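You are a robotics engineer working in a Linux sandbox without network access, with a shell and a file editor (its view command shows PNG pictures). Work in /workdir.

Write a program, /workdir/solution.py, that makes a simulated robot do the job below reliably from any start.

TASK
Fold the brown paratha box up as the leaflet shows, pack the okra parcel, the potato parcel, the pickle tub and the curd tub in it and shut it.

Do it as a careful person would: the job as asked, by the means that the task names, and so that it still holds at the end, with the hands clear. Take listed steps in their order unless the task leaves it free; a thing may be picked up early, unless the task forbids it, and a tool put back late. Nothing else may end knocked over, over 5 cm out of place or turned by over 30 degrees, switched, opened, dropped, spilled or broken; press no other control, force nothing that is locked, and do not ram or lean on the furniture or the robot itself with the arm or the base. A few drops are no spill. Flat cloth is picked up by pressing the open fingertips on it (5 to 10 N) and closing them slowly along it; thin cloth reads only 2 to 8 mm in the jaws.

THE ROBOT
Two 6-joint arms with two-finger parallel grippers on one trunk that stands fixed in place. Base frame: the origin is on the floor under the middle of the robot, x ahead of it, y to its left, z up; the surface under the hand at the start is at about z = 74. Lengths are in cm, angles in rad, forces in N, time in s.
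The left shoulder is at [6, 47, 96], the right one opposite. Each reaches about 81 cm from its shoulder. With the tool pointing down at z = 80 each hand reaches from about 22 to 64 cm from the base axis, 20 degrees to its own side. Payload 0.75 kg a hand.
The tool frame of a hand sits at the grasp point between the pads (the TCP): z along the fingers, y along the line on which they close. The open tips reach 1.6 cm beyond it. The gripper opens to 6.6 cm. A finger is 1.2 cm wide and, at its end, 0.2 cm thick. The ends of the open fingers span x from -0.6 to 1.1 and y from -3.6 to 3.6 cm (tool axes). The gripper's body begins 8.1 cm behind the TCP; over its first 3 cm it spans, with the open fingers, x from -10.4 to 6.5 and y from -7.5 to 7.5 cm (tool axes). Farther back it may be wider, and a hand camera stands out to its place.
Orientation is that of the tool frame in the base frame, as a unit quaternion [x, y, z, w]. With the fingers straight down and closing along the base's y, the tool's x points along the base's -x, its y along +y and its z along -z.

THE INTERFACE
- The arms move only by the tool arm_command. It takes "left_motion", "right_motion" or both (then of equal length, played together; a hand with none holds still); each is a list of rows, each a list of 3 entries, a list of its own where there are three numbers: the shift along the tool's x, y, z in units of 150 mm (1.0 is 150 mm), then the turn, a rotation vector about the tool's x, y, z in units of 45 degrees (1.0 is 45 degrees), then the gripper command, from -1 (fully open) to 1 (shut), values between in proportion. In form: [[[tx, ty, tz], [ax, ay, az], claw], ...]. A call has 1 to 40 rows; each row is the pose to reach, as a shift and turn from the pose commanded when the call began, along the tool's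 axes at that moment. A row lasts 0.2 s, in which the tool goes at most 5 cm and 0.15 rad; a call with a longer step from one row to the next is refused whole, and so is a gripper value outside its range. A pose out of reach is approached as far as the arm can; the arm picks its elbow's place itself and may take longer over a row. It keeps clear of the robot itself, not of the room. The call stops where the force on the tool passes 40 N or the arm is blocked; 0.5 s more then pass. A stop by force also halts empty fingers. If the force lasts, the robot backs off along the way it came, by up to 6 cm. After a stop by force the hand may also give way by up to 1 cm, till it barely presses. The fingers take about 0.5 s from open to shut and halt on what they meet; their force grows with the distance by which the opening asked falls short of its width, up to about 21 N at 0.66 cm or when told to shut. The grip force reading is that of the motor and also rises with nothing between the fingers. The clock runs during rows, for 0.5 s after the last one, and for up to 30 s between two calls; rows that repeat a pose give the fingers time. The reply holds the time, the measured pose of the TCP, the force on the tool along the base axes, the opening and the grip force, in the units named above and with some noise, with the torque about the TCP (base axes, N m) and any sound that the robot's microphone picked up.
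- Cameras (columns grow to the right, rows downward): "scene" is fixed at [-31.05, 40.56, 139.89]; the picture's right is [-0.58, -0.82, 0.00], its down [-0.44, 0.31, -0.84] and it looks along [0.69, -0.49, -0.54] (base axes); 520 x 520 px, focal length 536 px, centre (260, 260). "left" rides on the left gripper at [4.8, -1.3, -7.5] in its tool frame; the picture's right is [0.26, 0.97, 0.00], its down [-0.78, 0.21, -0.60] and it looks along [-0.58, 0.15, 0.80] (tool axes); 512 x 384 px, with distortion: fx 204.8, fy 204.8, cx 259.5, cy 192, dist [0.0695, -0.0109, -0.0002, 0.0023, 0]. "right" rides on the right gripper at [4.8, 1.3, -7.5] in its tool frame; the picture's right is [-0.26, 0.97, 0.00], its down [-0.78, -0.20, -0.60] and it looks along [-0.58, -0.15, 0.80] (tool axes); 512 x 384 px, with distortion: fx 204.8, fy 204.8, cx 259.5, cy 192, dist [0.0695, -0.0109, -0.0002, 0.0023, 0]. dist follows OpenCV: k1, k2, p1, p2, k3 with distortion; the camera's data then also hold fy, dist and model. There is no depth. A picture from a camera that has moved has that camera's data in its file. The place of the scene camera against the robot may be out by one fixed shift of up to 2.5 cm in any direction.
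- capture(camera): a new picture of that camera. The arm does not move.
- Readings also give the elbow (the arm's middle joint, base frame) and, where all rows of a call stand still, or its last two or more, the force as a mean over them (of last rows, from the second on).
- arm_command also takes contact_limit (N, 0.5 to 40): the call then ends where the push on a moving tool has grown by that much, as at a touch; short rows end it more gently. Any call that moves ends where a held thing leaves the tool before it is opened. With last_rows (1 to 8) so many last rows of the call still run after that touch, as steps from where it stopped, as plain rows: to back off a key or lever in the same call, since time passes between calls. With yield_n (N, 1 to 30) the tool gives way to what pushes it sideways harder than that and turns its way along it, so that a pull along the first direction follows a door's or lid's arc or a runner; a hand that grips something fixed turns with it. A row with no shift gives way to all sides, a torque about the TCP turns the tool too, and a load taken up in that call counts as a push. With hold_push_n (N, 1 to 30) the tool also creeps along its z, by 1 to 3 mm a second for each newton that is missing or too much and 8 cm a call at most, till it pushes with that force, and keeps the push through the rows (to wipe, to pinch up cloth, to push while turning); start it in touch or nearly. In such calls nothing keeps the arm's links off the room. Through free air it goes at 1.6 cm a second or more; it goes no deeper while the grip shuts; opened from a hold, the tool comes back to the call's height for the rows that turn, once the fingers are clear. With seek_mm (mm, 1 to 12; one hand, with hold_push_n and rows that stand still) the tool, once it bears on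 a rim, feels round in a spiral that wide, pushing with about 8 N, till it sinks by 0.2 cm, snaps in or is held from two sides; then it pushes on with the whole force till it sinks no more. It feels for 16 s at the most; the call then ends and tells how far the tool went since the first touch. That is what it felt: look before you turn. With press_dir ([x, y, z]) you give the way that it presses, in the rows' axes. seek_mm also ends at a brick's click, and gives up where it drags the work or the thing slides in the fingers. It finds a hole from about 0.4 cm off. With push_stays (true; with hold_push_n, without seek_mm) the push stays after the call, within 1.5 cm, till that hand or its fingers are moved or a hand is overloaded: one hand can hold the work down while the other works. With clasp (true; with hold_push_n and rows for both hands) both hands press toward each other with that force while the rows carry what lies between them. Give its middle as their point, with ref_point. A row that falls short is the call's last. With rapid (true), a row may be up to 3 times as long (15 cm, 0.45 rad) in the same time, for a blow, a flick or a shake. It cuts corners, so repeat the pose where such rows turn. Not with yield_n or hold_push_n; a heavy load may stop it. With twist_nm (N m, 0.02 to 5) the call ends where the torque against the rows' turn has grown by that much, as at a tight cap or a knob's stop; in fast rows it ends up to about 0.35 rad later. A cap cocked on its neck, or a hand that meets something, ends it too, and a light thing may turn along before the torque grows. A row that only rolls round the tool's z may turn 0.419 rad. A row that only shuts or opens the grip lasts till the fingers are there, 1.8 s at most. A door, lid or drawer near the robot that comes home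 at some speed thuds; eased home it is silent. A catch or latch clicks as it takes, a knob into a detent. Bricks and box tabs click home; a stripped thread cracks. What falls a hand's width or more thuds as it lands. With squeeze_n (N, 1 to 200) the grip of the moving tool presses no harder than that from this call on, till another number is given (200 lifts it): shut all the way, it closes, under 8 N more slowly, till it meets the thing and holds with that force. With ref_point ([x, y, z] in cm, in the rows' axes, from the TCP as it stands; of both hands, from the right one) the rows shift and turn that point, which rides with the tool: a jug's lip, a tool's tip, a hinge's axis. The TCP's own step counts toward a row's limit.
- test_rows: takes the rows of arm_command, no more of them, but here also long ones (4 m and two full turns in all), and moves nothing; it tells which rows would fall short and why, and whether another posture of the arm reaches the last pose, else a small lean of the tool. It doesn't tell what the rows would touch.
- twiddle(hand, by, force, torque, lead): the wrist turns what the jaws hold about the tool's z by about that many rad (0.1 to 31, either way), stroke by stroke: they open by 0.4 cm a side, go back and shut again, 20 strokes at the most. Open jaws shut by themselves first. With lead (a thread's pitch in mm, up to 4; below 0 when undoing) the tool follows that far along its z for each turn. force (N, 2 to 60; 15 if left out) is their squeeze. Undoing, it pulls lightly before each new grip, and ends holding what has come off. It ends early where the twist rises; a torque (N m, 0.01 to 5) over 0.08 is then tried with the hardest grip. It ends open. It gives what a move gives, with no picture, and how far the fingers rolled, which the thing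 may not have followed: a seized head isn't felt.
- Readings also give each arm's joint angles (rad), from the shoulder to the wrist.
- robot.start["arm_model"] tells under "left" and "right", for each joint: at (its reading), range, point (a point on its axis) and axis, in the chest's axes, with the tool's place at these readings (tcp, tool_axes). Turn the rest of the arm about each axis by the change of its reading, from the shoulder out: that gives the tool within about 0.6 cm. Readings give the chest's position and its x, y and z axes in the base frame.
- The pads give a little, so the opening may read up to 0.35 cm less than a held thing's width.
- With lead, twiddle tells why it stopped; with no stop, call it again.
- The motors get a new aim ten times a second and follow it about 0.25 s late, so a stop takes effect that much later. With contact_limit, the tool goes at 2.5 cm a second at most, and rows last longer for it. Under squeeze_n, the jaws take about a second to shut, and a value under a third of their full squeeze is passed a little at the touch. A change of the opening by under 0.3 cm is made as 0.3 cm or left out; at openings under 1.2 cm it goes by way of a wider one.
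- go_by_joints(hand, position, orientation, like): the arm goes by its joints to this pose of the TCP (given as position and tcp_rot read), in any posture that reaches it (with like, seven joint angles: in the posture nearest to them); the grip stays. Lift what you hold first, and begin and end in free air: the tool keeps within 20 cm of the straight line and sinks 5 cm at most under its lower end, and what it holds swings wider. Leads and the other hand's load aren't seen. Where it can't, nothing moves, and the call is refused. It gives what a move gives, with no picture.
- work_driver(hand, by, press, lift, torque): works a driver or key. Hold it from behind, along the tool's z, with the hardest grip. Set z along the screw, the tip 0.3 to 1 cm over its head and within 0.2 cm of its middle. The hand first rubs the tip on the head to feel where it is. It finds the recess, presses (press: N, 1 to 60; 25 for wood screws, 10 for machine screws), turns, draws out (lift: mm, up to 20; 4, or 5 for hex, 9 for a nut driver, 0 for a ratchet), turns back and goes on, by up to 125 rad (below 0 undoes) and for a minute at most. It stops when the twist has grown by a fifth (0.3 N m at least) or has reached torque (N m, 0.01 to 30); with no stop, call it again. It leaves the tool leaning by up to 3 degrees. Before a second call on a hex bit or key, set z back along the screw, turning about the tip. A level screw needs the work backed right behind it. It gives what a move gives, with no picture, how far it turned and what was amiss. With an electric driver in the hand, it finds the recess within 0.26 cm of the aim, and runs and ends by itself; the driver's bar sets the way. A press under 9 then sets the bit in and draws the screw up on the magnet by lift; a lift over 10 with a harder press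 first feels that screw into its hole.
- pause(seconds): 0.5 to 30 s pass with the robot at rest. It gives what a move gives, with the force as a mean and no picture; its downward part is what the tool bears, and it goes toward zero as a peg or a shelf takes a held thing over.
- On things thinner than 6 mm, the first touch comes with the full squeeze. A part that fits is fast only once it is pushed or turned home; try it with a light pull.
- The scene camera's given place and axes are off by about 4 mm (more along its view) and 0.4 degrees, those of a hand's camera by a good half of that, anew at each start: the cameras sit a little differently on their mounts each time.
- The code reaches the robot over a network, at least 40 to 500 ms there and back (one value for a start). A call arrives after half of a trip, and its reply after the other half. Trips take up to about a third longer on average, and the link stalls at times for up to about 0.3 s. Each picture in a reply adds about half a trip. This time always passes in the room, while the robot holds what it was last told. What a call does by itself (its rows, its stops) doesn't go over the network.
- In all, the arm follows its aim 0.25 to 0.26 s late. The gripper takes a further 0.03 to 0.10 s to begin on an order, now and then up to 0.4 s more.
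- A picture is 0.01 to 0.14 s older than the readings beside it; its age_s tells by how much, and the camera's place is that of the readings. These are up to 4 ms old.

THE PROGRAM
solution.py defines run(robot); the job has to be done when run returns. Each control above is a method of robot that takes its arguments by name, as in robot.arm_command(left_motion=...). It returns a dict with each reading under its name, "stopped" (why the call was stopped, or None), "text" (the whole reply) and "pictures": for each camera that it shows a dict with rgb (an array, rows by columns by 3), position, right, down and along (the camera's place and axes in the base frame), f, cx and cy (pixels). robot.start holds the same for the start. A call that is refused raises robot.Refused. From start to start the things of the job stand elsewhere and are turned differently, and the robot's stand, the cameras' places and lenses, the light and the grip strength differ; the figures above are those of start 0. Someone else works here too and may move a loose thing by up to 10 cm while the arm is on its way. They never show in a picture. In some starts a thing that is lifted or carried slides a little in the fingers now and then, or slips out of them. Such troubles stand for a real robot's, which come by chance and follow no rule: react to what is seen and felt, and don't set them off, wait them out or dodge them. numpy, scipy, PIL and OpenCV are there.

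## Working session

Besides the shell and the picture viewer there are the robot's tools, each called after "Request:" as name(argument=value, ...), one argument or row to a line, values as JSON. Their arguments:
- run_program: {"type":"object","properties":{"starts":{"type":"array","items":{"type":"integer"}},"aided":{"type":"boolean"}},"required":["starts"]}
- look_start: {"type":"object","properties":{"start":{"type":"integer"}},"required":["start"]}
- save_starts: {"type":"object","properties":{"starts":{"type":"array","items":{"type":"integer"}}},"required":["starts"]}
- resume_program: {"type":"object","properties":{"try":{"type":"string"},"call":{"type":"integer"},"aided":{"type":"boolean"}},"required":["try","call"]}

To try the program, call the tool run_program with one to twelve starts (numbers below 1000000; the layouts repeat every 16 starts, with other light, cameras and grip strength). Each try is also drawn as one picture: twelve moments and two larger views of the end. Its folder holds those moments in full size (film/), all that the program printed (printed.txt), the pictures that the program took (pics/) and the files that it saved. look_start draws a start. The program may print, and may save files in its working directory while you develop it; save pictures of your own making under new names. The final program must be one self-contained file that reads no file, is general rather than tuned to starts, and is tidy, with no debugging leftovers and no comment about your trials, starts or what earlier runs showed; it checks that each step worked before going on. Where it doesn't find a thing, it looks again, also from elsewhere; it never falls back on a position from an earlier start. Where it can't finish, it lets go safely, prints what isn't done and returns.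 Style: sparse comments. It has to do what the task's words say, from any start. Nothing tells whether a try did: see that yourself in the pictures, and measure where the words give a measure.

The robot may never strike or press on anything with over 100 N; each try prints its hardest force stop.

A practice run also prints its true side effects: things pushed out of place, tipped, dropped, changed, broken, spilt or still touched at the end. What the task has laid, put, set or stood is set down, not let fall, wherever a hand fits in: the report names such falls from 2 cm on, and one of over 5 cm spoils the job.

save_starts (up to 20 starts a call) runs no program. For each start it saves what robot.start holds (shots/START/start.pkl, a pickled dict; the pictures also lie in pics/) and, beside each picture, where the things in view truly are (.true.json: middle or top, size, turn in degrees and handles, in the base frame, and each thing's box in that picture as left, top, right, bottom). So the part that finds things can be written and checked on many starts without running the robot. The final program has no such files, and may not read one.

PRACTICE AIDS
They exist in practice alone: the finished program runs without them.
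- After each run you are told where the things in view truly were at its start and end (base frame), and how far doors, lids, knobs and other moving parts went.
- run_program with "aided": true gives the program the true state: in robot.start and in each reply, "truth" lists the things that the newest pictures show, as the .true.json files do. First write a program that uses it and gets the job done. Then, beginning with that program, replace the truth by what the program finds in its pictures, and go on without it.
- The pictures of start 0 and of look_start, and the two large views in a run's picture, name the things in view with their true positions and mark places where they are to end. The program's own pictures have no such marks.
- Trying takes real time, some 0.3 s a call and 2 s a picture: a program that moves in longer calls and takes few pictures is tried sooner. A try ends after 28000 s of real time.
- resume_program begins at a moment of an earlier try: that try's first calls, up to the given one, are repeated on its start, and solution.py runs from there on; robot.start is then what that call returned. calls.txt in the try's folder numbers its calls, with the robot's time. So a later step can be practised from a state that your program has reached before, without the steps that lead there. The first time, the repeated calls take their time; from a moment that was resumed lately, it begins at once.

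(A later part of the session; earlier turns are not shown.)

```bash
cd /workdir; ls; ls dev; wc -l dev/*.py
```

```text
__pycache__
dev
pics
runs
shots
solution.py
start0
v
base0.py
bundle.py
cal1.pkl
cal1.py
cal2.pkl
cal2.py
cal3.py
crease.py
dbg.py
e1.py
e10.py
e11.py
e12.py
e13.py
e14.py
e15.py
e16.py
e17.py
e18.py
e19.py
e2.py
e20.py
e21.py
e22.py
e23.py
e24.py
e3.py
e4.py
e5.py
e6.py
e7.py
e8.py
e9.py
eyes.py
fing.py
fold.py
fr.py
fr2.py
geo.py
kin.py
lg.sh
lib.py
mk.sh
mont.py
rig.py
see.py
t1.py
t2.py
t3.py
t4.py
t5.py
t6.py
t7.py
t8.py
top.py
top2.py
    93 dev/base0.py
   103 dev/bundle.py
    16 dev/cal1.py
    21 dev/cal2.py
    21 dev/cal3.py
    28 dev/crease.py
   138 dev/dbg.py
    25 dev/e1.py
    57 dev/e10.py
    19 dev/e11.py
    12 dev/e12.py
    24 dev/e13.py
     9 dev/e14.py
    19 dev/e15.py
     8 dev/e16.py
    13 dev/e17.py
     6 dev/e18.py
    10 dev/e19.py
    22 dev/e2.py
    19 dev/e20.py
    12 dev/e21.py
    20 dev/e22.py
    42 dev/e23.py
    21 dev/e24.py
    20 dev/e3.py
    43 dev/e4.py
    47 dev/e5.py
    62 dev/e6.py
    43 dev/e7.py
    55 dev/e8.py
    19 dev/e9.py
    99 dev/eyes.py
    25 dev/fing.py
   151 dev/fold.py
    17 dev/fr.py
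    22 dev/fr2.py
    39 dev/geo.py
   140 dev/kin.py
    28 dev/lib.py
    19 dev/mont.py
   147 dev/rig.py
   253 dev/see.py
    19 dev/t1.py
    45 dev/t2.py
    18 dev/t3.py
     9 dev/t4.py
    19 dev/t5.py
    17 dev/t6.py
    20 dev/t7.py
    11 dev/t8.py
    22 dev/top.py
    21 dev/top2.py
  2188 total
```

```bash
cd /workdir/dev; cat kin.py rig.py crease.py fold.py
```

```text
import itertools
import math
import re

import cv2
import numpy as np
from scipy.ndimage import gaussian_filter1d, map_coordinates
from scipy.optimize import least_squares
from scipy.spatial.transform import Rotation

HANDS = ("left", "right")
UP = np.array([0.0, 0.0, 1.0])
TABLE = 74.0
TIP = 1.6
FULL_GAP = 6.6


def vec(*v):
    return np.array(v, float)


def unit(v):
    v = np.asarray(v, float)
    return v / np.linalg.norm(v)


def rot(v):
    return cv2.Rodrigues(np.asarray(v, float).reshape(3, 1))[0]


def rotvec(R):
    return Rotation.from_matrix(R).as_rotvec()


def rot_z(a):
    c, s = math.cos(a), math.sin(a)
    return np.array([[c, -s, 0], [s, c, 0], [0, 0, 1.0]])


def rot_y(a):
    c, s = math.cos(a), math.sin(a)
    return np.array([[c, 0, s], [0, 1.0, 0], [-s, 0, c]])


def wrap(a):
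    return (a + math.pi) % (2 * math.pi) - math.pi


def axes(z, y):
    """Tool orientation with the fingers along z, closing as nearly as possible along y."""
    z = unit(z)
    y = unit(np.asarray(y, float) - z * np.dot(y, z))
    return np.column_stack([np.cross(y, z), y, z])


DOWN = axes(-UP, (0, 1, 0))


class Arm:
    """Kinematics of one arm; `error` holds joint offsets, base turn and shift, camera turn and shift."""

    USED = [0, 1, 3, 4, 5, 6]
    STIFFNESS = np.array([7000.0, 24000.0, 20000.0, 12000.0, 16000.0, 3000.0])

    def __init__(self, hand, start):
        model = start["arm_model"][hand]
        points = np.array(model["point"])
        self.sign = -1.0 if hand == "left" else 1.0
        self.shoulder = points[1] + np.round(start["chest position"], 1)
        self.upper = np.linalg.norm(points[3] - points[1])
        self.fore = np.linalg.norm(points[5] - points[3])
        self.hand = np.linalg.norm(np.array(model["tcp"]) - points[5])
        elbow = points[3] - points[1]
        heading = self.sign * model["at"][0]
        reach = elbow[0] * math.cos(heading) + elbow[1] * math.sin(heading)
        self.crank = math.atan2(reach, elbow[2]) - model["at"][1]
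        self.range = np.array(model["range"])[self.USED]
        self.error = np.zeros(18)

    def links(self, q):
        turn = rot_z(self.sign * q[0])
        elbow = self.shoulder + turn @ rot_y(q[1] + self.crank)[:, 2] * self.upper
        fore = turn @ rot_y(q[1] + q[2])
        wrist = elbow + fore[:, 2] * self.fore
        R = fore @ rot_z(self.sign * q[3]) @ rot_y(q[4]) @ rot_z(self.sign * q[5])
        return elbow, wrist, wrist + R[:, 2] * self.hand, R

    def forward(self, q):
        return self.links(q)[2:]

    def inverse(self, p, R, near=None):
        """Joint angles with the elbow up, and how far the pose lies beyond the reach."""
        d = p - R[:, 2] * self.hand - self.shoulder
        heading, flat, far = math.atan2(d[1], d[0]), math.hypot(d[0], d[1]), np.linalg.norm(d)
        beyond = far - (self.upper + self.fore)
        far = min(far, self.upper + self.fore - 1e-6)
        slope = math.atan2(flat, d[2])
        inner = [math.acos(np.clip((a * a + far * far - b * b) / (2 * a * far), -1, 1))
                 for a, b in ((self.upper, self.fore), (self.fore, self.upper))]
        lift, fore = slope - inner[0] - self.crank, slope + inner[1]
        W = (rot_z(heading) @ rot_y(fore)).T @ R
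        roll, bend = math.atan2(W[1, 2], W[0, 2]), math.acos(np.clip(W[2, 2], -1, 1))
        spin = math.atan2(W[2, 1], -W[2, 0])
        q = vec(self.sign * heading, lift, fore - lift, self.sign * roll, bend, self.sign * spin)
        if near is not None:
            flipped = np.r_[q[:3], q[3] + math.pi, -bend, q[5] + math.pi]
            options = [near + wrap(o - near) for o in (q, flipped)]
            q = min(options, key=lambda o: np.abs(o - near).sum())
        return q, beyond

    def give(self, q, force, at):
        """How far the soft joints must be driven past q to push with this force at a point of the tool."""
        p, R = self.forward(q)
        moved = [self.forward(q + d) for d in 1e-5 * np.eye(6)]
        return np.array([force @ (p1 - p + (R1 - R) @ at) for p1, R1 in moved]) / 1e-5 / self.STIFFNESS

    def true_pose(self, q, error=None):
        e = self.error if error is None else error
        p, R = self.forward(q + e[:6])
        base = rot(e[6:9])
        return self.shoulder + base @ (p - self.shoulder) + e[9:12], base @ R

    def joints_for(self, p, R, near=None):
        e = self.error
        base = rot(e[6:9])
        q, beyond = self.inverse(self.shoulder + base.T @ (p - e[9:12] - self.shoulder), base.T @ R,
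                                 None if near is None else near + e[:6])
        return q - e[:6], beyond

    def corrected(self, q, p, R, error=None):
        """The true place of a frame on the gripper that reads as (p, R) at joint angles q."""
        p0, R0 = self.forward(q)
        p1, R1 = self.true_pose(q, error)
        return p1 + R1 @ R0.T @ (p - p0), R1 @ R0.T @ R

    def camera(self, q, p, R, error=None):
        e = self.error if error is None else error
        p, R = self.corrected(q, p, R, e)
        return p + R @ e[15:18], R @ rot(e[12:15])



class Trouble(Exception):
    """A step of the job did not work."""


class Rig:
    """Moves the hands along paths given as true poses in the base frame."""

    FRICTION = np.array([0.004, 0.010, 0.009, 0.006, 0.009, 0.007])
    LEVER = np.array([45.0, 45.0, 35.0, 15.0, 25.0, 8.0])
    BODY = np.array([(x, y, z) for x, y in ((-10.4, 0), (6.5, 0), (2.5, 7.5), (2.5, -7.5), (-2.5, 7.5), (-2.5, -7.5))
                     for z in (-8.1, -12)])

    def __init__(self, robot):
        self.robot = robot
        self.reading = robot.start
        self.arms = {hand: Arm(hand, robot.start) for hand in HANDS}
        self.opening = {hand: self.gap(hand) for hand in HANDS}
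        self.aim, self.target, self.lead, self.load, self.sag = {}, {}, {}, {}, {}
        for hand in HANDS:
            self.give_up(hand)

    def give_up(self, hand):
        """The robot has dropped its aim and holds the hand where it is."""
        self.aim[hand], self.target[hand] = self.read_pose(hand), self.joints(hand)
        self.lead[hand], self.load[hand], self.sag[hand] = np.zeros((3, 6))

    def joints(self, hand):
        return np.array(self.reading[hand + "_joint angles"])[Arm.USED]

    def read_pose(self, hand):
        return np.array(self.reading[hand + "_position"]), self.arms[hand].forward(self.joints(hand))[1]

    def pose(self, hand):
        return self.arms[hand].corrected(self.joints(hand), *self.read_pose(hand))

    def goal(self, hand):
        return self.arms[hand].true_pose(self.target[hand])

    def gap(self, hand):
        return self.reading[hand + "_finger_gap"]

    def force(self, hand):
        return np.array(self.reading[hand + "_ft_force"])

    def look(self, camera):
        picture = dict(self.robot.capture(camera=camera)["pictures"][camera])
        picture["camera"] = camera
        if camera in HANDS:
            picture["joints"], picture["gap"] = self.joints(camera), self.gap(camera)
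        return picture

    def rows(self, hand, ways, step, turn, push=None, at=(0.4, 0, 1.55)):
        """Joint angles, openings and loads, row by row, through (position, orientation[, opening]) waypoints."""
        arm, q, gap, load = self.arms[hand], self.target[hand], self.opening[hand], self.load[hand]
        p, R = self.goal(hand)
        out = []
        for number, way in enumerate(ways):
            p1, R1 = np.asarray(way[0], float), way[1]
            gap1 = way[2] if len(way) > 2 else gap
            w = rotvec(R.T @ R1)
            n = max(1, math.ceil(max(np.linalg.norm(p1 - p) / step, np.linalg.norm(w) / turn) - 1e-6))
            for k in range(1, n + 1):
                q = arm.joints_for(p + (p1 - p) * k / n, R @ rot(w * k / n), q)[0]
                wanted = np.zeros(6) if push is None else arm.give(q, push, np.asarray(at, float))
                load = load + (wanted - load) / (1 if number else n - k + 1)
                out.append((q, gap + (gap1 - gap) * k / n, load))
            p, R, gap = p1, R1, gap1
        return out

    def play(self, hand, rows, carrying=False, **options):
        """Sends rows, led a little to make up for the joints' friction; tells if they all ran."""
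        arm = self.arms[hand]
        while rows:
            (p0, R0), motion, passed = self.aim[hand], [], []
            p, R = p0, R0
            for number, (q, gap, load) in enumerate(rows):
                lead = np.clip(self.lead[hand] + 2 * (q - self.target[hand]), -self.FRICTION, self.FRICTION)
                p1, R1 = arm.forward(q + load + lead + self.sag[hand])
                w = rotvec(R.T @ R1)
                n = 1 + int(max(np.linalg.norm(p1 - p) / 4.9, np.linalg.norm(w) / 0.145))
                if len(motion) + n > 40:
                    break
                claw = 1.0 if gap <= 0 else float(np.clip((3.3 - gap) / 3.39, -1, 1))
                for s in np.arange(1, n + 1) / n:
                    motion.append([(R0.T @ (p + s * (p1 - p) - p0) / 15).tolist(),
                                   (rotvec(R0.T @ R @ rot(s * w)) * 4 / math.pi).tolist(), claw])
                    passed.append(number + 1)
                p, R = self.aim[hand] = p1, R1
                self.target[hand], self.opening[hand], self.load[hand], self.lead[hand] = q, gap, load, lead
            self.reading = self.robot.arm_command(**{hand + "_motion": motion}, **options)
            self.note(hand, len(motion))
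            let_go = re.search(r"stopped in row (\d+).*held thing left", self.reading["text"])
            if let_go and not carrying:
                self.aim[hand] = self.read_pose(hand)
                rows = rows[passed[int(let_go[1]) - 1] - 1:]
            elif self.reading["stopped"] or hand + " hand out of reach" in self.reading["text"]:
                self.give_up(hand)
                return False
            else:
                rows = rows[passed[-1]:]
        return True

    def note(self, hand, rows):
        pass

    def move(self, hand, *ways, step=3.5, turn=0.09, push=None, at=(0.4, 0, 1.55), **options):
        return self.play(hand, self.rows(hand, ways, step, turn, push, at), **options)

    def grip(self, hand, gap, **options):
        return self.play(hand, [(self.target[hand], gap, self.load[hand])] * 3, **options)

    def go(self, hand, *ways, within=0.15, **options):
        """A move through free air that works off what friction and sag leave between the hand and its target."""
        if not self.move(hand, *ways, **options):
            return False
        for _ in range(3):
            p, R = self.pose(hand)
            if np.linalg.norm(p - ways[-1][0]) + 8 * np.linalg.norm(rotvec(R.T @ ways[-1][1])) < 2 * within:
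                break
            lack = self.target[hand] - self.joints(hand)
            lack = np.clip(lack, -0.03, 0.03) * (np.abs(lack) > 0.4 * within / self.LEVER)
            self.lead[hand] = np.where(lack * self.lead[hand] < 0, 0.5 * np.sign(lack) * self.FRICTION, self.lead[hand])
            self.sag[hand] = self.sag[hand] + lack
            self.play(hand, [(self.target[hand], self.opening[hand], self.load[hand])])
        return True

    def posture(self, hand, p, R):
        """The joint angles for a pose, or None where the arm cannot take it."""
        arm = self.arms[hand]
        q, beyond = arm.joints_for(np.asarray(p, float), R)
        read, turned = arm.forward(q)
        inside = (q > arm.range[:, 0] + 0.1).all() and (q < arm.range[:, 1] - 0.1).all()
        return q if beyond < -0.8 and inside and (read + self.BODY @ turned.T)[:, 0].min() > 17.5 else None

    def travel(self, hand, p, R, gap=FULL_GAP):
        """Goes through free air by the joints, which keeps the wrist from winding up."""
        arm, q0 = self.arms[hand], self.target[hand]
        q1 = arm.joints_for(np.asarray(p, float), R)[0]
        poses = [arm.forward(q0 + s * (q1 - q0)) for s in np.linspace(0, 1, 21)]
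        n = math.ceil(20 * max(max(np.linalg.norm(b[0] - a[0]) / 4.2, np.linalg.norm(rotvec(a[1].T @ b[1])) / 0.12)
                               for a, b in zip(poses, poses[1:])) + 1e-6)
        return self.play(hand, [(q0 + k / n * (q1 - q0), gap, np.zeros(6)) for k in range(1, n + 1)])

    def park(self, hand):
        return self.travel(hand, (30, 38 if hand == "left" else -52, 102), DOWN)


class Crease:
    """Hand poses at a crease through `point`; `out` points along the flat flap. One fingertip is inside, one outside."""

    def __init__(self, rig, hand, point, out, side, skew=0):
        self.rig, self.hand, self.point, self.out, self.side, self.skew = rig, hand, point, out, side, skew

    def turn(self, lean):
        upright = axes(-UP, -self.side * self.out) @ rot_y(math.radians(self.skew))
        return rot(np.cross(self.out, UP) * math.radians(lean)) @ upright

    def offset(self, finger, gap):
        return vec(0.4 - np.clip(self.skew / 20, -0.5, 0.5), -finger * self.side * gap / 2, 1.55)

    def pose(self, finger, along, height, lean, gap, ask=None):
        """The inner (-1) or outer (1) fingertip, or their middle (0), at this place."""
        R = self.turn(lean)
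        return self.point + along * self.out + height * UP - R @ self.offset(finger, gap), R, gap if ask is None else ask

    def tip(self, finger):
        p, R = self.rig.pose(self.hand)
        d = p + R @ self.offset(finger, self.rig.gap(self.hand)) - self.point
        return d @ self.out, d[2]

    def lean(self):
        fingers = self.rig.pose(self.hand)[1][:, 2]
        return math.degrees(math.atan2(fingers @ self.out, -fingers[2]))


def flap_edge(width, angle):
    """The outer lower edge of a raised flap: how far out from its crease and how high."""
    a = math.radians(angle)
    return vec(width * math.cos(a) + 0.1 * math.sin(a), width * math.sin(a) - 0.1 * math.cos(a) + 0.1)


class Folder:
    """Folds flaps with one hand: one fingertip holds the card down, the other finger moves the flap."""

    LEAN = 48

    def __init__(self, rig, hand):
        self.rig, self.hand = rig, hand
        self.trim = np.zeros(3)

    def bear(self, k, ways, want, gain=0.5, **options):
        """Follows waypoints while the inner fingertip presses; the push is trimmed towards the wanted force."""
        rig = self.rig
        done = rig.move(self.hand, *ways, step=1.0, turn=0.06, push=want + self.trim,
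                        at=k.offset(-1, rig.gap(self.hand)), **options)
        if done:
            self.trim = self.trim + gain * np.clip(want + rig.force(self.hand), -8, 8)
        k.note()
        return done

    def stroke(self, k, width, rest, peak, overhang=0.0, rim=0.0):
        rig, hand = self.rig, self.hand
        out, depth = flap_edge(width, rest)
        gap = min(FULL_GAP, out + 3.2)
        lean = -2.2 if depth < 0.9 else 0
        if depth + rim < 1.5:
            rig.go(hand, k.pose(1, out + 0.3, depth + 2.5, lean, gap), k.pose(1, out + 0.3, 0.45, lean, gap), within=0.08, squeeze_n=200)
            inside = gap - out - 0.3
        else:
            far = out + overhang
            rig.go(hand, k.pose(1, far + 0.9, depth + rim + 2.5, lean, gap), k.pose(1, far + 0.9, 0.8, lean, gap), squeeze_n=200)
            rig.go(hand, k.pose(1, far - 0.2, 0.6, lean, gap), step=0.45)
            k.point = k.point + (k.tip(1)[0] - far - 0.05) * k.out
            inside = rig.gap(hand) - far
        k.note()
        self.trim = np.zeros(3)
        for force in (4, 12):
            self.bear(k, [k.pose(-1, -inside, 0.17, lean, rig.gap(hand), gap)] * 2, -force * UP, gain=0)
        if lean < 0:
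            floor = k.tip(1)[1]
            while lean < 1.5 and k.tip(1)[1] < floor + 0.012:
                floor, lean = min(floor, k.tip(1)[1]), lean + 0.25
                self.bear(k, [k.pose(-1, -inside, 0.17, lean, rig.gap(hand), gap)], -16 * UP, gain=0)
        if depth < 1.5:
            self.bear(k, [k.pose(-1, -inside, 0.17, lean, inside + out, inside + out - 0.6)] * 3, -18 * UP, gain=0, squeeze_n=9)
            k.point = k.point + (k.tip(1)[0] - out + 0.05) * k.out
        inside, depth = -k.tip(-1)[0], depth - k.tip(1)[1]
        gentle = inside < 2.0
        if gentle:
            peak = min(peak, 40 + 25 * inside)
        ways = []
        for angle in np.arange(rest + 3, peak + 1, 3.0):
            reach = flap_edge(width, angle) + (inside, -0.17)
            span, slope = np.linalg.norm(reach), math.degrees(math.atan2(reach[1], reach[0]))
            lean = max(slope - math.degrees(math.asin(min(1, depth / span))), angle - 80, 0)
            if lean > self.LEAN and angle - self.LEAN < 42:
                break
            lean = min(lean, self.LEAN)
            gap = span * math.cos(math.radians(slope - lean))
            if angle > 90 + lean:
                gap = (inside * math.sin(math.radians(angle)) + 0.17) / math.sin(math.radians(angle - lean))
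            ways.append(k.pose(-1, -inside, 0.17, lean, gap, gap - (0.8 if gentle else 0.35)))
            reached = angle
        log("stroke", rest, "inside %.1f" % inside, "to", reached)
        for i in range(0, len(ways), 4):
            if not self.bear(k, ways[i:i + 4], -26 * UP - 4 * k.out, squeeze_n=10 if rest < 3 else 12 if gentle else 200):
                break
        along, lean = k.tip(-1)[0], k.lean()
        back = max(0, min(lean, 0.61 * (reached - 16) - 80))
        rig.move(hand, k.pose(-1, along, 0.3, lean, rig.gap(hand)), k.pose(-1, along, 0.5, lean, FULL_GAP), step=0.35, squeeze_n=200)
        return rig.move(hand, k.pose(-1, along, 1.0, back, FULL_GAP), k.pose(-1, along + 0.3, 8 + 0.6 * rim, 0, FULL_GAP))

    def ear(self, corner, outward, forward, side, peak=135):
        """Turns the ear at this corner in: one fingertip stands inside the corner, the other sweeps round it."""
        rig, hand = self.rig, self.hand

        def pose(anchor, finger, height, lean=4):
            span = np.subtract(finger, anchor)
            k = Crease(rig, hand, corner + anchor[0] * outward + anchor[1] * forward, unit(span[0] * outward + span[1] * forward), side)
            return k, k.pose(-1, 0, height, lean, min(FULL_GAP, np.linalg.norm(span)))

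        anchor = vec(-2.3, -2.6)
        rig.go(hand, pose((-1.9, -2.9), (2.7, 1.8), 7)[1], pose((-1.9, -2.9), (2.7, 1.8), 1.0)[1], squeeze_n=200)
        k, way = pose(anchor, (1.6, 2.7), 0.17)
        self.trim = np.zeros(3)
        self.bear(k, [pose(anchor, (1.6, 2.7), 0.6)[1], way], -4 * UP, gain=0)
        self.bear(k, [way] * 2, -14 * UP, gain=0)
        steps = []
        for angle in np.arange(0, peak + 1, 15):
            a = math.radians(angle)
            radius = 3.0 + 0.6 * angle / peak
            clear = 0.75 * max(0, 1 - angle / 110)
            steps.append(pose(anchor, radius * vec(-math.sin(a), math.cos(a)) + (0.1 + clear) * vec(math.cos(a), math.sin(a)), 0.17))
        for i in range(0, len(steps), 2):
            self.bear(steps[i][0], [s[1] for s in steps[i:i + 2]], -18 * UP)
        k, way = pose(anchor, (-1.2, 3.5), 0.17)
        self.bear(k, [way], -6 * UP, gain=0)
        return rig.move(hand, pose(anchor, (-1.2, 3.5), 1)[1], pose(anchor, (-1.2, 3.5), 8)[1])

    def drag(self, k, rest, shift, turn, about):
        """Takes a raised wall by its faces and slides the card: turned about a point, then shifted."""
        rig, hand = self.rig, self.hand
        middle = 0.5 * flap_edge(5.2, rest)[0]
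        rig.go(hand, k.pose(0, middle, 7, 0, 5), k.pose(0, middle, 1.5, 0, 5), squeeze_n=200)
        rig.move(hand, k.pose(0, 0, 1.5, 0, 0.3, 0), step=0.4)
        rig.grip(hand, 0)
        p, R = k.pose(0, 0, 1.5, 0, 0.3)[:2]
        ways = [(about + rot_z(turn * s) @ (p - about) + shift * s, rot_z(turn * s) @ R) for s in np.linspace(0, 1, 5)[1:]]
        rig.go(hand, *ways, step=2.0, turn=0.06)
        p, R = ways[-1]
        rig.grip(hand, 5)
        return rig.move(hand, (p + 6.5 * UP, R))

    def roll(self, k, wall, inner):
        """Takes the leaning front wall and the edge of its inner wall between the fingers and rolls both home."""
        rig, hand = self.rig, self.hand

        def pose(angle, lean, depth, gap, ask=None, clear=0.0, back=0.0):
            a, l = math.radians(angle), math.radians(lean)
            corner = 5.7 * vec(math.cos(a), math.sin(a)) + 0.1 * vec(math.sin(a), 1 - math.cos(a))
            tip = corner + depth * vec(math.sin(l), -math.cos(l)) + clear * vec(math.cos(l), math.sin(l))
            return k.pose(1, tip[0] - back, tip[1], lean, gap, ask)

        first = -52
        rig.go(hand, k.pose(0, 5, 12, -25, FULL_GAP), pose(wall, first, -3, FULL_GAP, clear=0.8), pose(wall, first, 1.0, FULL_GAP, clear=0.8), squeeze_n=200)
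        k.note()
        rig.move(hand, pose(wall, first, 1.0, 5.2, 4.6, clear=0.0), step=0.4, squeeze_n=14)
        rig.grip(hand, 4.3)
        k.note()
        for lean in np.linspace(first, 5, 6)[1:]:
            angle = wall + (86 - wall) * (lean - first) / (5 - first)
            rig.move(hand, pose(angle, lean, 1.0, rig.gap(hand), 4.2), turn=0.06)
            k.note()
        for s in np.linspace(0, 1, 7)[1:]:
            gap = 5.1 * math.cos(math.asin(3.8 * s / 5.1)) - 0.3
            rig.move(hand, pose(86 + 4 * s, 5 - 5 * s, 1.0 + 3.8 * s, gap, gap - 0.6, back=s), step=0.4, push=-8 * UP)
            k.note()
        if rig.gap(hand) > 4:
            return False
        for gap in (2.4, 1.6, 0.7):
            rig.move(hand, pose(90, 0, 4.8, gap, gap - 0.7, back=1), step=0.2, squeeze_n=200, push=-4 * UP)
            k.note()
        rig.grip(hand, 0)
        k.note()
```

```bash
cd /workdir/dev; cat dbg.py e22.py e23.py e24.py; cat mk.sh lg.sh
```

```text
import pickle, os
np.set_printoptions(precision=2, suppress=True, linewidth=200)
_log = open("log.txt", "w", buffering=1)
def log(*a):
    print(*a, file=_log)
_STD = ("stops so far", "time", "left_", "right_", "left j", "right j", "chest")
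class DRig(Rig):
    calls = 0
    def __init__(self, robot):
        self.truth = {}
        self.trace = []
        outer = self
        class Spy:
            start = robot.start
            Refused = robot.Refused
            def __getattr__(s, name):
                def call(**kw):
                    r = getattr(robot, name)(**kw)
                    outer.calls += 1
                    for t in r.get("truth") or []:
                        outer.truth[t["name"].replace("brown paratha box ", "")] = dict(t, call=outer.calls)
                    return r
                return call
        for t in robot.start.get("truth") or []:
            self.truth[t["name"].replace("brown paratha box ", "")] = dict(t, call=0)
        super().__init__(Spy())
    def note(self, h, n):
        extra = [l for l in self.reading["text"].split("\n") if not l.startswith(_STD)]
        p, R = self.pose(h); g, G = self.goal(h)
        log(self.calls, "t%.1f" % self.reading["time"], h[0], n, "at", p, "err", p - g, np.degrees(rotvec(R @ G.T)).round(1), "F", self.force(h), "gap", self.gap(h), self.reading[h + "_finger_force"], *extra, self.brief())
        self.trace.append(dict(call=self.calls, hand=h, sags=dict(self.sag), loads=dict(self.load), q=self.joints(h), force=self.force(h), torque=np.array(self.reading[h + "_torque"]), aim=dict(self.aim), leads=dict(self.lead), opening=dict(self.opening), target=dict(self.target),
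            errors={k: a.error for k, a in self.arms.items()}, truth=dict(self.truth), extra=self.extra()))
        if self.calls % 1 == 0:
            with open("trace.pkl", "ab") as f: pickle.dump(self.trace[-1], f)
    def extra(self): return None
    def look(self, camera, tag=None):
        pic = super().look(camera)
        pickle.dump(dict(pic=pic, truth=self.truth, error={h: a.error for h, a in self.arms.items()}, reading={k: v for k, v in self.reading.items() if k != "pictures"}), open("p%03d%s.pkl" % (self.calls, "_" + tag if tag else ""), "wb"))
        return pic
    def state(self, camera="scene", tag=None):
        self.look(camera, tag)
        b = self.truth["brown paratha box"]
        log(self.calls, "STATE", tag or "", b["centre"], b["yaw"], b["tilt"], {k: t["now"] for k, t in self.truth.items() if "now" in t and abs(t["now"]) > 0.4 and t["call"] == self.calls})
    def brief(self):
        b = self.truth.get("brown paratha box")
        if not b: return ""
        short = lambda k: "".join(w[0] for w in k.split())
        return "| %s %s %s " % (b["centre"], b["yaw"], b["tilt"]) + " ".join("%s=%.0f" % (short(k), t["now"]) for k, t in sorted(self.truth.items()) if "now" in t and abs(t["now"]) > 0.9 and t["call"] == self.calls)
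    def box(self):
        b = self.truth["brown paratha box"]
        return vec(*b["centre"][:2], TABLE), rot_z(math.radians(b["yaw"] + 180))
ERR1 = np.array([-0.03369, 0.01484, -0.00323, 0.11615, 0.01104, -0.08275, 0.0067, -0.0124, -0.00135, 0.23045, -0.63069, -0.01793, -0.00051, 0.0024, 0.00157, -0.02795, -0.09702, 0.36958])
def resumed(robot, run, start=1):
    """A DRig that carries on where that run's trace stood at this time."""
    s0 = pickle.load(open("/workdir/shots/%d/start.pkl" % (start % 16), "rb"))
    log("resume keys", [k for k in robot.start if k not in s0], [k for k in s0 if k not in robot.start])
    class Shim:
        start = dict(s0, **robot.start)
        Refused = robot.Refused
        def __getattr__(s, n): return getattr(robot, n)
    r = DRig(Shim())
    trace = []
    with open("/workdir/runs/%s/trace.pkl" % run, "rb") as f:
        while True:
            try: e = pickle.load(f)
            except EOFError: break
            trace += e if isinstance(e, list) else [e]
    e = min(trace, key=lambda e: np.abs(e["q"] - r.joints(e["hand"])).sum() - 1e-5 * e["call"] + sum(np.linalg.norm(e["aim"][h][0] - r.read_pose(h)[0]) > 4 for h in HANDS))
    r.aim, r.lead, r.load, r.opening, r.calls = e["aim"], e["leads"], e["loads"], e["opening"], e["call"]
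    r.sag = e["sags"]
    r.target = e.get("target") or {h: r.arms[h].inverse(*r.aim[h], r.joints(h))[0] - r.lead[h] - r.load[h] - r.sag[h] for h in HANDS}
    r.truth = dict(e.get("truth", {}), **r.truth)
    for h, err in e.get("errors", {}).items(): r.arms[h].error = err
    r.last = e
    with open("trace.pkl", "ab") as f: pickle.dump(e, f)
    log("resumed at", e["call"])
    return r
def _crease_note(k):
    r = k.rig; c, B = r.box()
    off = (k.point - (c + B @ k.local)) @ k.out
    log("T", r.calls, vec(*k.tip(-1)) + (off, 0), vec(*k.tip(1)) + (off, 0), "lean %.1f" % k.lean(), "gap", r.gap(k.hand), r.reading[k.hand + "_finger_force"], "flap", r.truth.get(k.name, {}).get("now"), r.force(k.hand), "off %.2f" % off, r.truth["brown paratha box"]["yaw"])
Crease.note = _crease_note
def crease(r, name, local, out, side, h="right", look=True):
    if look: r.state(look if isinstance(look, str) else "scene")
    c, B = r.box()
    k = Crease(r, h, c + B @ vec(*local), B @ vec(*out), side); k.name, k.local = name, vec(*local)
    return k
Crease.name = None; Crease.local = None
def _crease_note(k):
    r = k.rig; c, B = r.box()
    off = (k.point - (c + B @ k.local)) @ k.out if k.local is not None else 0
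    log("T", r.calls, vec(*k.tip(-1)) + (off, 0), vec(*k.tip(1)) + (off, 0), "L%.0f" % k.lean(), "g", r.gap(k.hand), r.reading[k.hand + "_finger_force"], "flap", r.truth.get(k.name or r.watch, {}).get("now"), r.force(k.hand), "M%.0f" % (100 * np.cross(k.out, UP) @ r.reading[k.hand + "_torque"]), "off %.1f" % off, r.truth["brown paratha box"]["yaw"], r.truth["brown paratha box"]["tilt"] or "")
Crease.note = _crease_note
DRig.watch = None
def now(r, name):
    return r.truth.get(name, {}).get("now", 0)
def place(r, F, x, y, yaw, name="left side", local=(9.6, 2, 0), out=(1, 0, 0), side=1):
    k = crease(r, name, local, out, side); c, B = r.box()
    turn = wrap(math.radians(yaw) - math.atan2(B[1, 0], B[0, 0]))
    if np.linalg.norm(vec(x, y) - c[:2]) + 15 * abs(turn) > 1:
        F.drag(k, now(r, name), vec(x - c[0], y - c[1], 0), turn, c)
def fold(r, F, name, local, out, side, width, peak, enough, rest=None, look="scene"):
    for i in range(6):
        k = crease(r, name, local, out, side, look=look)
        a = rest() if rest else now(r, name)
        if a > enough or (i > 1 and a < 2): break
        F.stroke(k, width, a, peak)
def ear(r, F, sx, sy, side, **o):
    r.watch = "%s %s ear" % ("left" if sx > 0 else "right", "front" if sy > 0 else "back")
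    c, B = r.box()
    F.ear(c + B @ vec(9.6 * sx, 9.7 * sy, 0), B[:, 0] * sx, B[:, 1] * sy, side, **o)
    r.state("right")

def front_note(k):
    r = k.rig; b = r.truth["brown paratha box"]; c, B = r.box()
    off = (k.point - (c + B @ k.local)) @ k.out
    extra = [l for l in r.reading["text"].split("\n") if not l.startswith(_STD)]
    log("T", r.calls, vec(*k.tip(-1)) + (off, 0), vec(*k.tip(1)) + (off, 0), "L%.0f" % k.lean(), "g", r.gap(k.hand), r.reading[k.hand + "_finger_force"], "a,t,b", [round(now(r, n)) for n in ("front wall", "wall top", "inner wall")], "ears", [round(now(r, n)) for n in ("left front ear", "right front ear", "left side", "right side")], r.force(k.hand).round().astype(int), "off %.1f" % off, b["yaw"], b["tilt"] or "", *extra)


ERR = {1: dict(left=np.array([-0.01595, 0.01427, -0.00761, 0.04969, 0.01903, 0.06177, -0.01107, -0.00775, 0.00025, -0.01746, 0.42455, -0.48307, 0.0021, 0.00672, 0.00332, -0.03846, 0.12027, 0.47023]) + np.r_[np.zeros(9), .26, -.11, np.zeros(7)],
    right=np.array([-0.03742, 0.01467, -0.0074, 0.11556, 0.01385, -0.08573, 0.00563, -0.00559, -0.00058, 0.01749, -0.42454, 0.02918, 0.00071, 0.00093, 0.00082, 0.05197, -0.10594, 0.42401]) + np.r_[np.zeros(9), .26, -.11, np.zeros(7)])}
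def true_state(r, card):
    b = r.truth["brown paratha box"]; s = card.state.copy()
    s[:2] = b["centre"][:2]; s[5] = wrap(math.radians(b["yaw"] + 180))
    for n in card.NAMES[1:]:
        if n in r.truth: s[card.index(n)] = math.radians(r.truth[n].get("now", 0))
    return s
def compare(r, card, *tag):
    s = true_state(r, card); e = card.state - s
    log("SEE", r.calls, *tag, card.state[:2], "%.0f" % math.degrees(card.heading), "err", e[:2], "%.1f" % math.degrees(e[5]),
        " ".join("%s=%.0f/%.0f" % ("".join(w[0] for w in n.split()), card[n], math.degrees(s[card.index(n)])) for n in card.NAMES[1:] if abs(card[n]) > 4 or abs(s[card.index(n)]) > 0.07))
def setup(robot, run, start=1):
    r = resumed(robot, run, start)
    for h in HANDS: r.arms[h].error = ERR[start][h]
    E = Eyes(r); r.state(); E.card.state = true_state(r, E.card)
    return r, E
def run(robot):
    r, E = setup(robot, "038_start1"); card = E.card
    F = Folder(r, "right")
    r.park("left")
    k = Crease(r, "right", card.at(9.6, 0), card.towards(1, 0), 1)
    F.drag(k, card["left side"], vec(29, -20.5, TABLE) - card.centre, -0.17 - card.heading, card.centre)
    card.state[[0, 1, 5]] = 29, -20.5, -0.17
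    p = vec(30, -30, 100)
    r.travel("right", p, E.facing(p, card.at(0, 3), 60))
    walls = {"front wall": (0, 95), "inner wall": (30, 110)}
    compare(r, card, "%.2f" % card.track(E.view("right"), walls))
    hold = Crease(r, "right", card.at(1.5, -7.5), card.towards(1, 0), -1, skew=12)
    r.travel("right", *hold.pose(0, 0, 10, 0, 3))
    r.go("right", hold.pose(0, 0, 1, 0, 3))
    for f in (5, 20):
        r.move("right", hold.pose(0, 0, 0.2, 0, 3), hold.pose(0, 0, 0.2, 0, 3), push=-f * UP, at=hold.offset(0, 3))
    p = vec(28, 3, 95)
    r.travel("left", p, E.facing(p, card.at(0, 8), -20))
    compare(r, card, "%.2f" % card.track(E.view("left"), walls))
    r.state("scene")
def between(k, outer, inner, less=0.0):
    d = np.subtract(outer, inner)
    gap = np.linalg.norm(d)
    return k.pose(1, *outer, math.degrees(math.atan2(d[1], d[0])), gap, max(0.01, gap - less))
def run(robot):
    r, E = setup(robot, "042_start1"); card = E.card; h = "left"
    Crease.note = front_note
    k = Crease(r, h, card.at(-1.5, 9.95), card.towards(0, 1), -1, skew=-25); k.local = vec(-1.5, 9.95, 0)
    def under(angle, clear=0.0):
        a = math.radians(angle)
        off = 0.1 + clear + 1.1 * max(0, math.tan(math.radians(55) - a))
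        return 4.6 * vec(math.cos(a), math.sin(a)) + off * vec(math.sin(a), -math.cos(a)) + (0, 0.1)
    trim = np.zeros(3)
    def follow(ways, **o):
        nonlocal trim
        ok = r.move(h, *[(p + trim, R, g) for p, R, g in ways], step=0.5, **o)
        trim = trim + 0.6 * np.clip((ways[-1][0] - r.pose(h)[0]) @ k.out, -0.4, 0.4) * k.out
        k.note()
        return ok
    a0 = card["front wall"]
    first = under(a0, 0.7)
    r.travel(h, *k.pose(1, *(first + 7 * vec(0.57, 0.82)), -35, FULL_GAP))
    r.go(h, k.pose(1, *first, -35, FULL_GAP), step=2, squeeze_n=200); k.note()
    for angles in (np.linspace(a0, 70, 4), (75, 80), (83,), (85,), (86,)):
        follow([k.pose(1, *under(a), -35, FULL_GAP) for a in angles])
    follow([k.pose(1, *under(86), -35, 4.5)] * 2)
    for group in ([-15], [-10], [-5], [0], [5], [10, 15], [20, 25], [30, 35, 40], [45, 50, 55], [60, 65, 70], [75, 80, 85], [90]):
        ways = []
        for angle in group:
            a = math.radians(angle); s = np.clip(angle / 60, 0, 1)
            inner = vec(0.3 - 0.75 * s, 5.75 - 0.45 * s) - 4 * vec(math.cos(a), math.sin(a)) + 0.1 * vec(-math.sin(a), math.cos(a))
            lean = math.radians(np.interp(angle, (-15, 40, 70, 90), (33, 22, 10, 4)))
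            along = 0.4 - 0.3 * s
            ways.append(between(k, vec(along, inner[1] - (along - inner[0]) * math.tan(lean)), inner, 0.2))
        if not follow(ways, push=-3 * UP) or r.force(h)[2] > 24:
            r.state("left")
            return
    r.grip(h, 0); k.note()
    r.grip(h, 3); k.note()
    r.move(h, k.pose(0, -0.2, 8, -10, 3)); k.note()
    p = vec(28, 3, 95)
    r.travel(h, p, E.facing(p, card.at(0, 8), -20)); r.state("left")
def run(robot):
    r, E = setup(robot, "046_start1"); card = E.card; h = "left"
    Crease.note = front_note
    k = Crease(r, h, card.at(-1.5, 9.95), card.towards(0, 1), -1, skew=-25); k.local = vec(-1.5, 9.95, 0)
    k.note()
    r.move(h, *[k.pose(1, 0.1, 1.0, -1, 0.65, 0)] * 3, squeeze_n=7); k.note()
    g = "right"
    p, R = r.goal(g)
    r.move(g, (p + 9 * UP, R))
    top = Crease(r, g, card.at(7, 9.6), card.towards(1, 0), -1)
    def note():
        p, R = r.pose(g); c, B = r.box()
        log("T right tip", B.T @ (p + R @ top.offset(0, 0) - c), r.force(g)); k.note()
    log(r.posture(g, *top.pose(0, 0, 5.5, -30, 0)[:2]))
    r.go(g, top.pose(0, 0, 9, -30, 0), top.pose(0, 0, 6.4, -30, 0), within=0.08); note()
    for f in (3, 10, 17, 24, 30):
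        r.move(g, *[top.pose(0, 0, 5.55, -30, 0)] * 2, push=-f * UP); note()
    r.grip(h, 0, squeeze_n=200); note()
    r.move(g, top.pose(0, 0, 8, -30, 0)); note()
    r.grip(h, 3); k.note()
    r.state("left")
#!/bin/bash
cd /workdir/dev; cat "$@" > ../solution.py; python3 -m py_compile ../solution.py
#!/bin/bash
d=$(ls -d /workdir/runs/*/ | tail -${2:-1} | head -1); echo $d
sed -e 's/  */ /g' -e 's/\[ /[/g' -e 's/ \]/]/g' $d/log.txt | grep -E "${1:-.}" | cut -c1-${W:-220}
```

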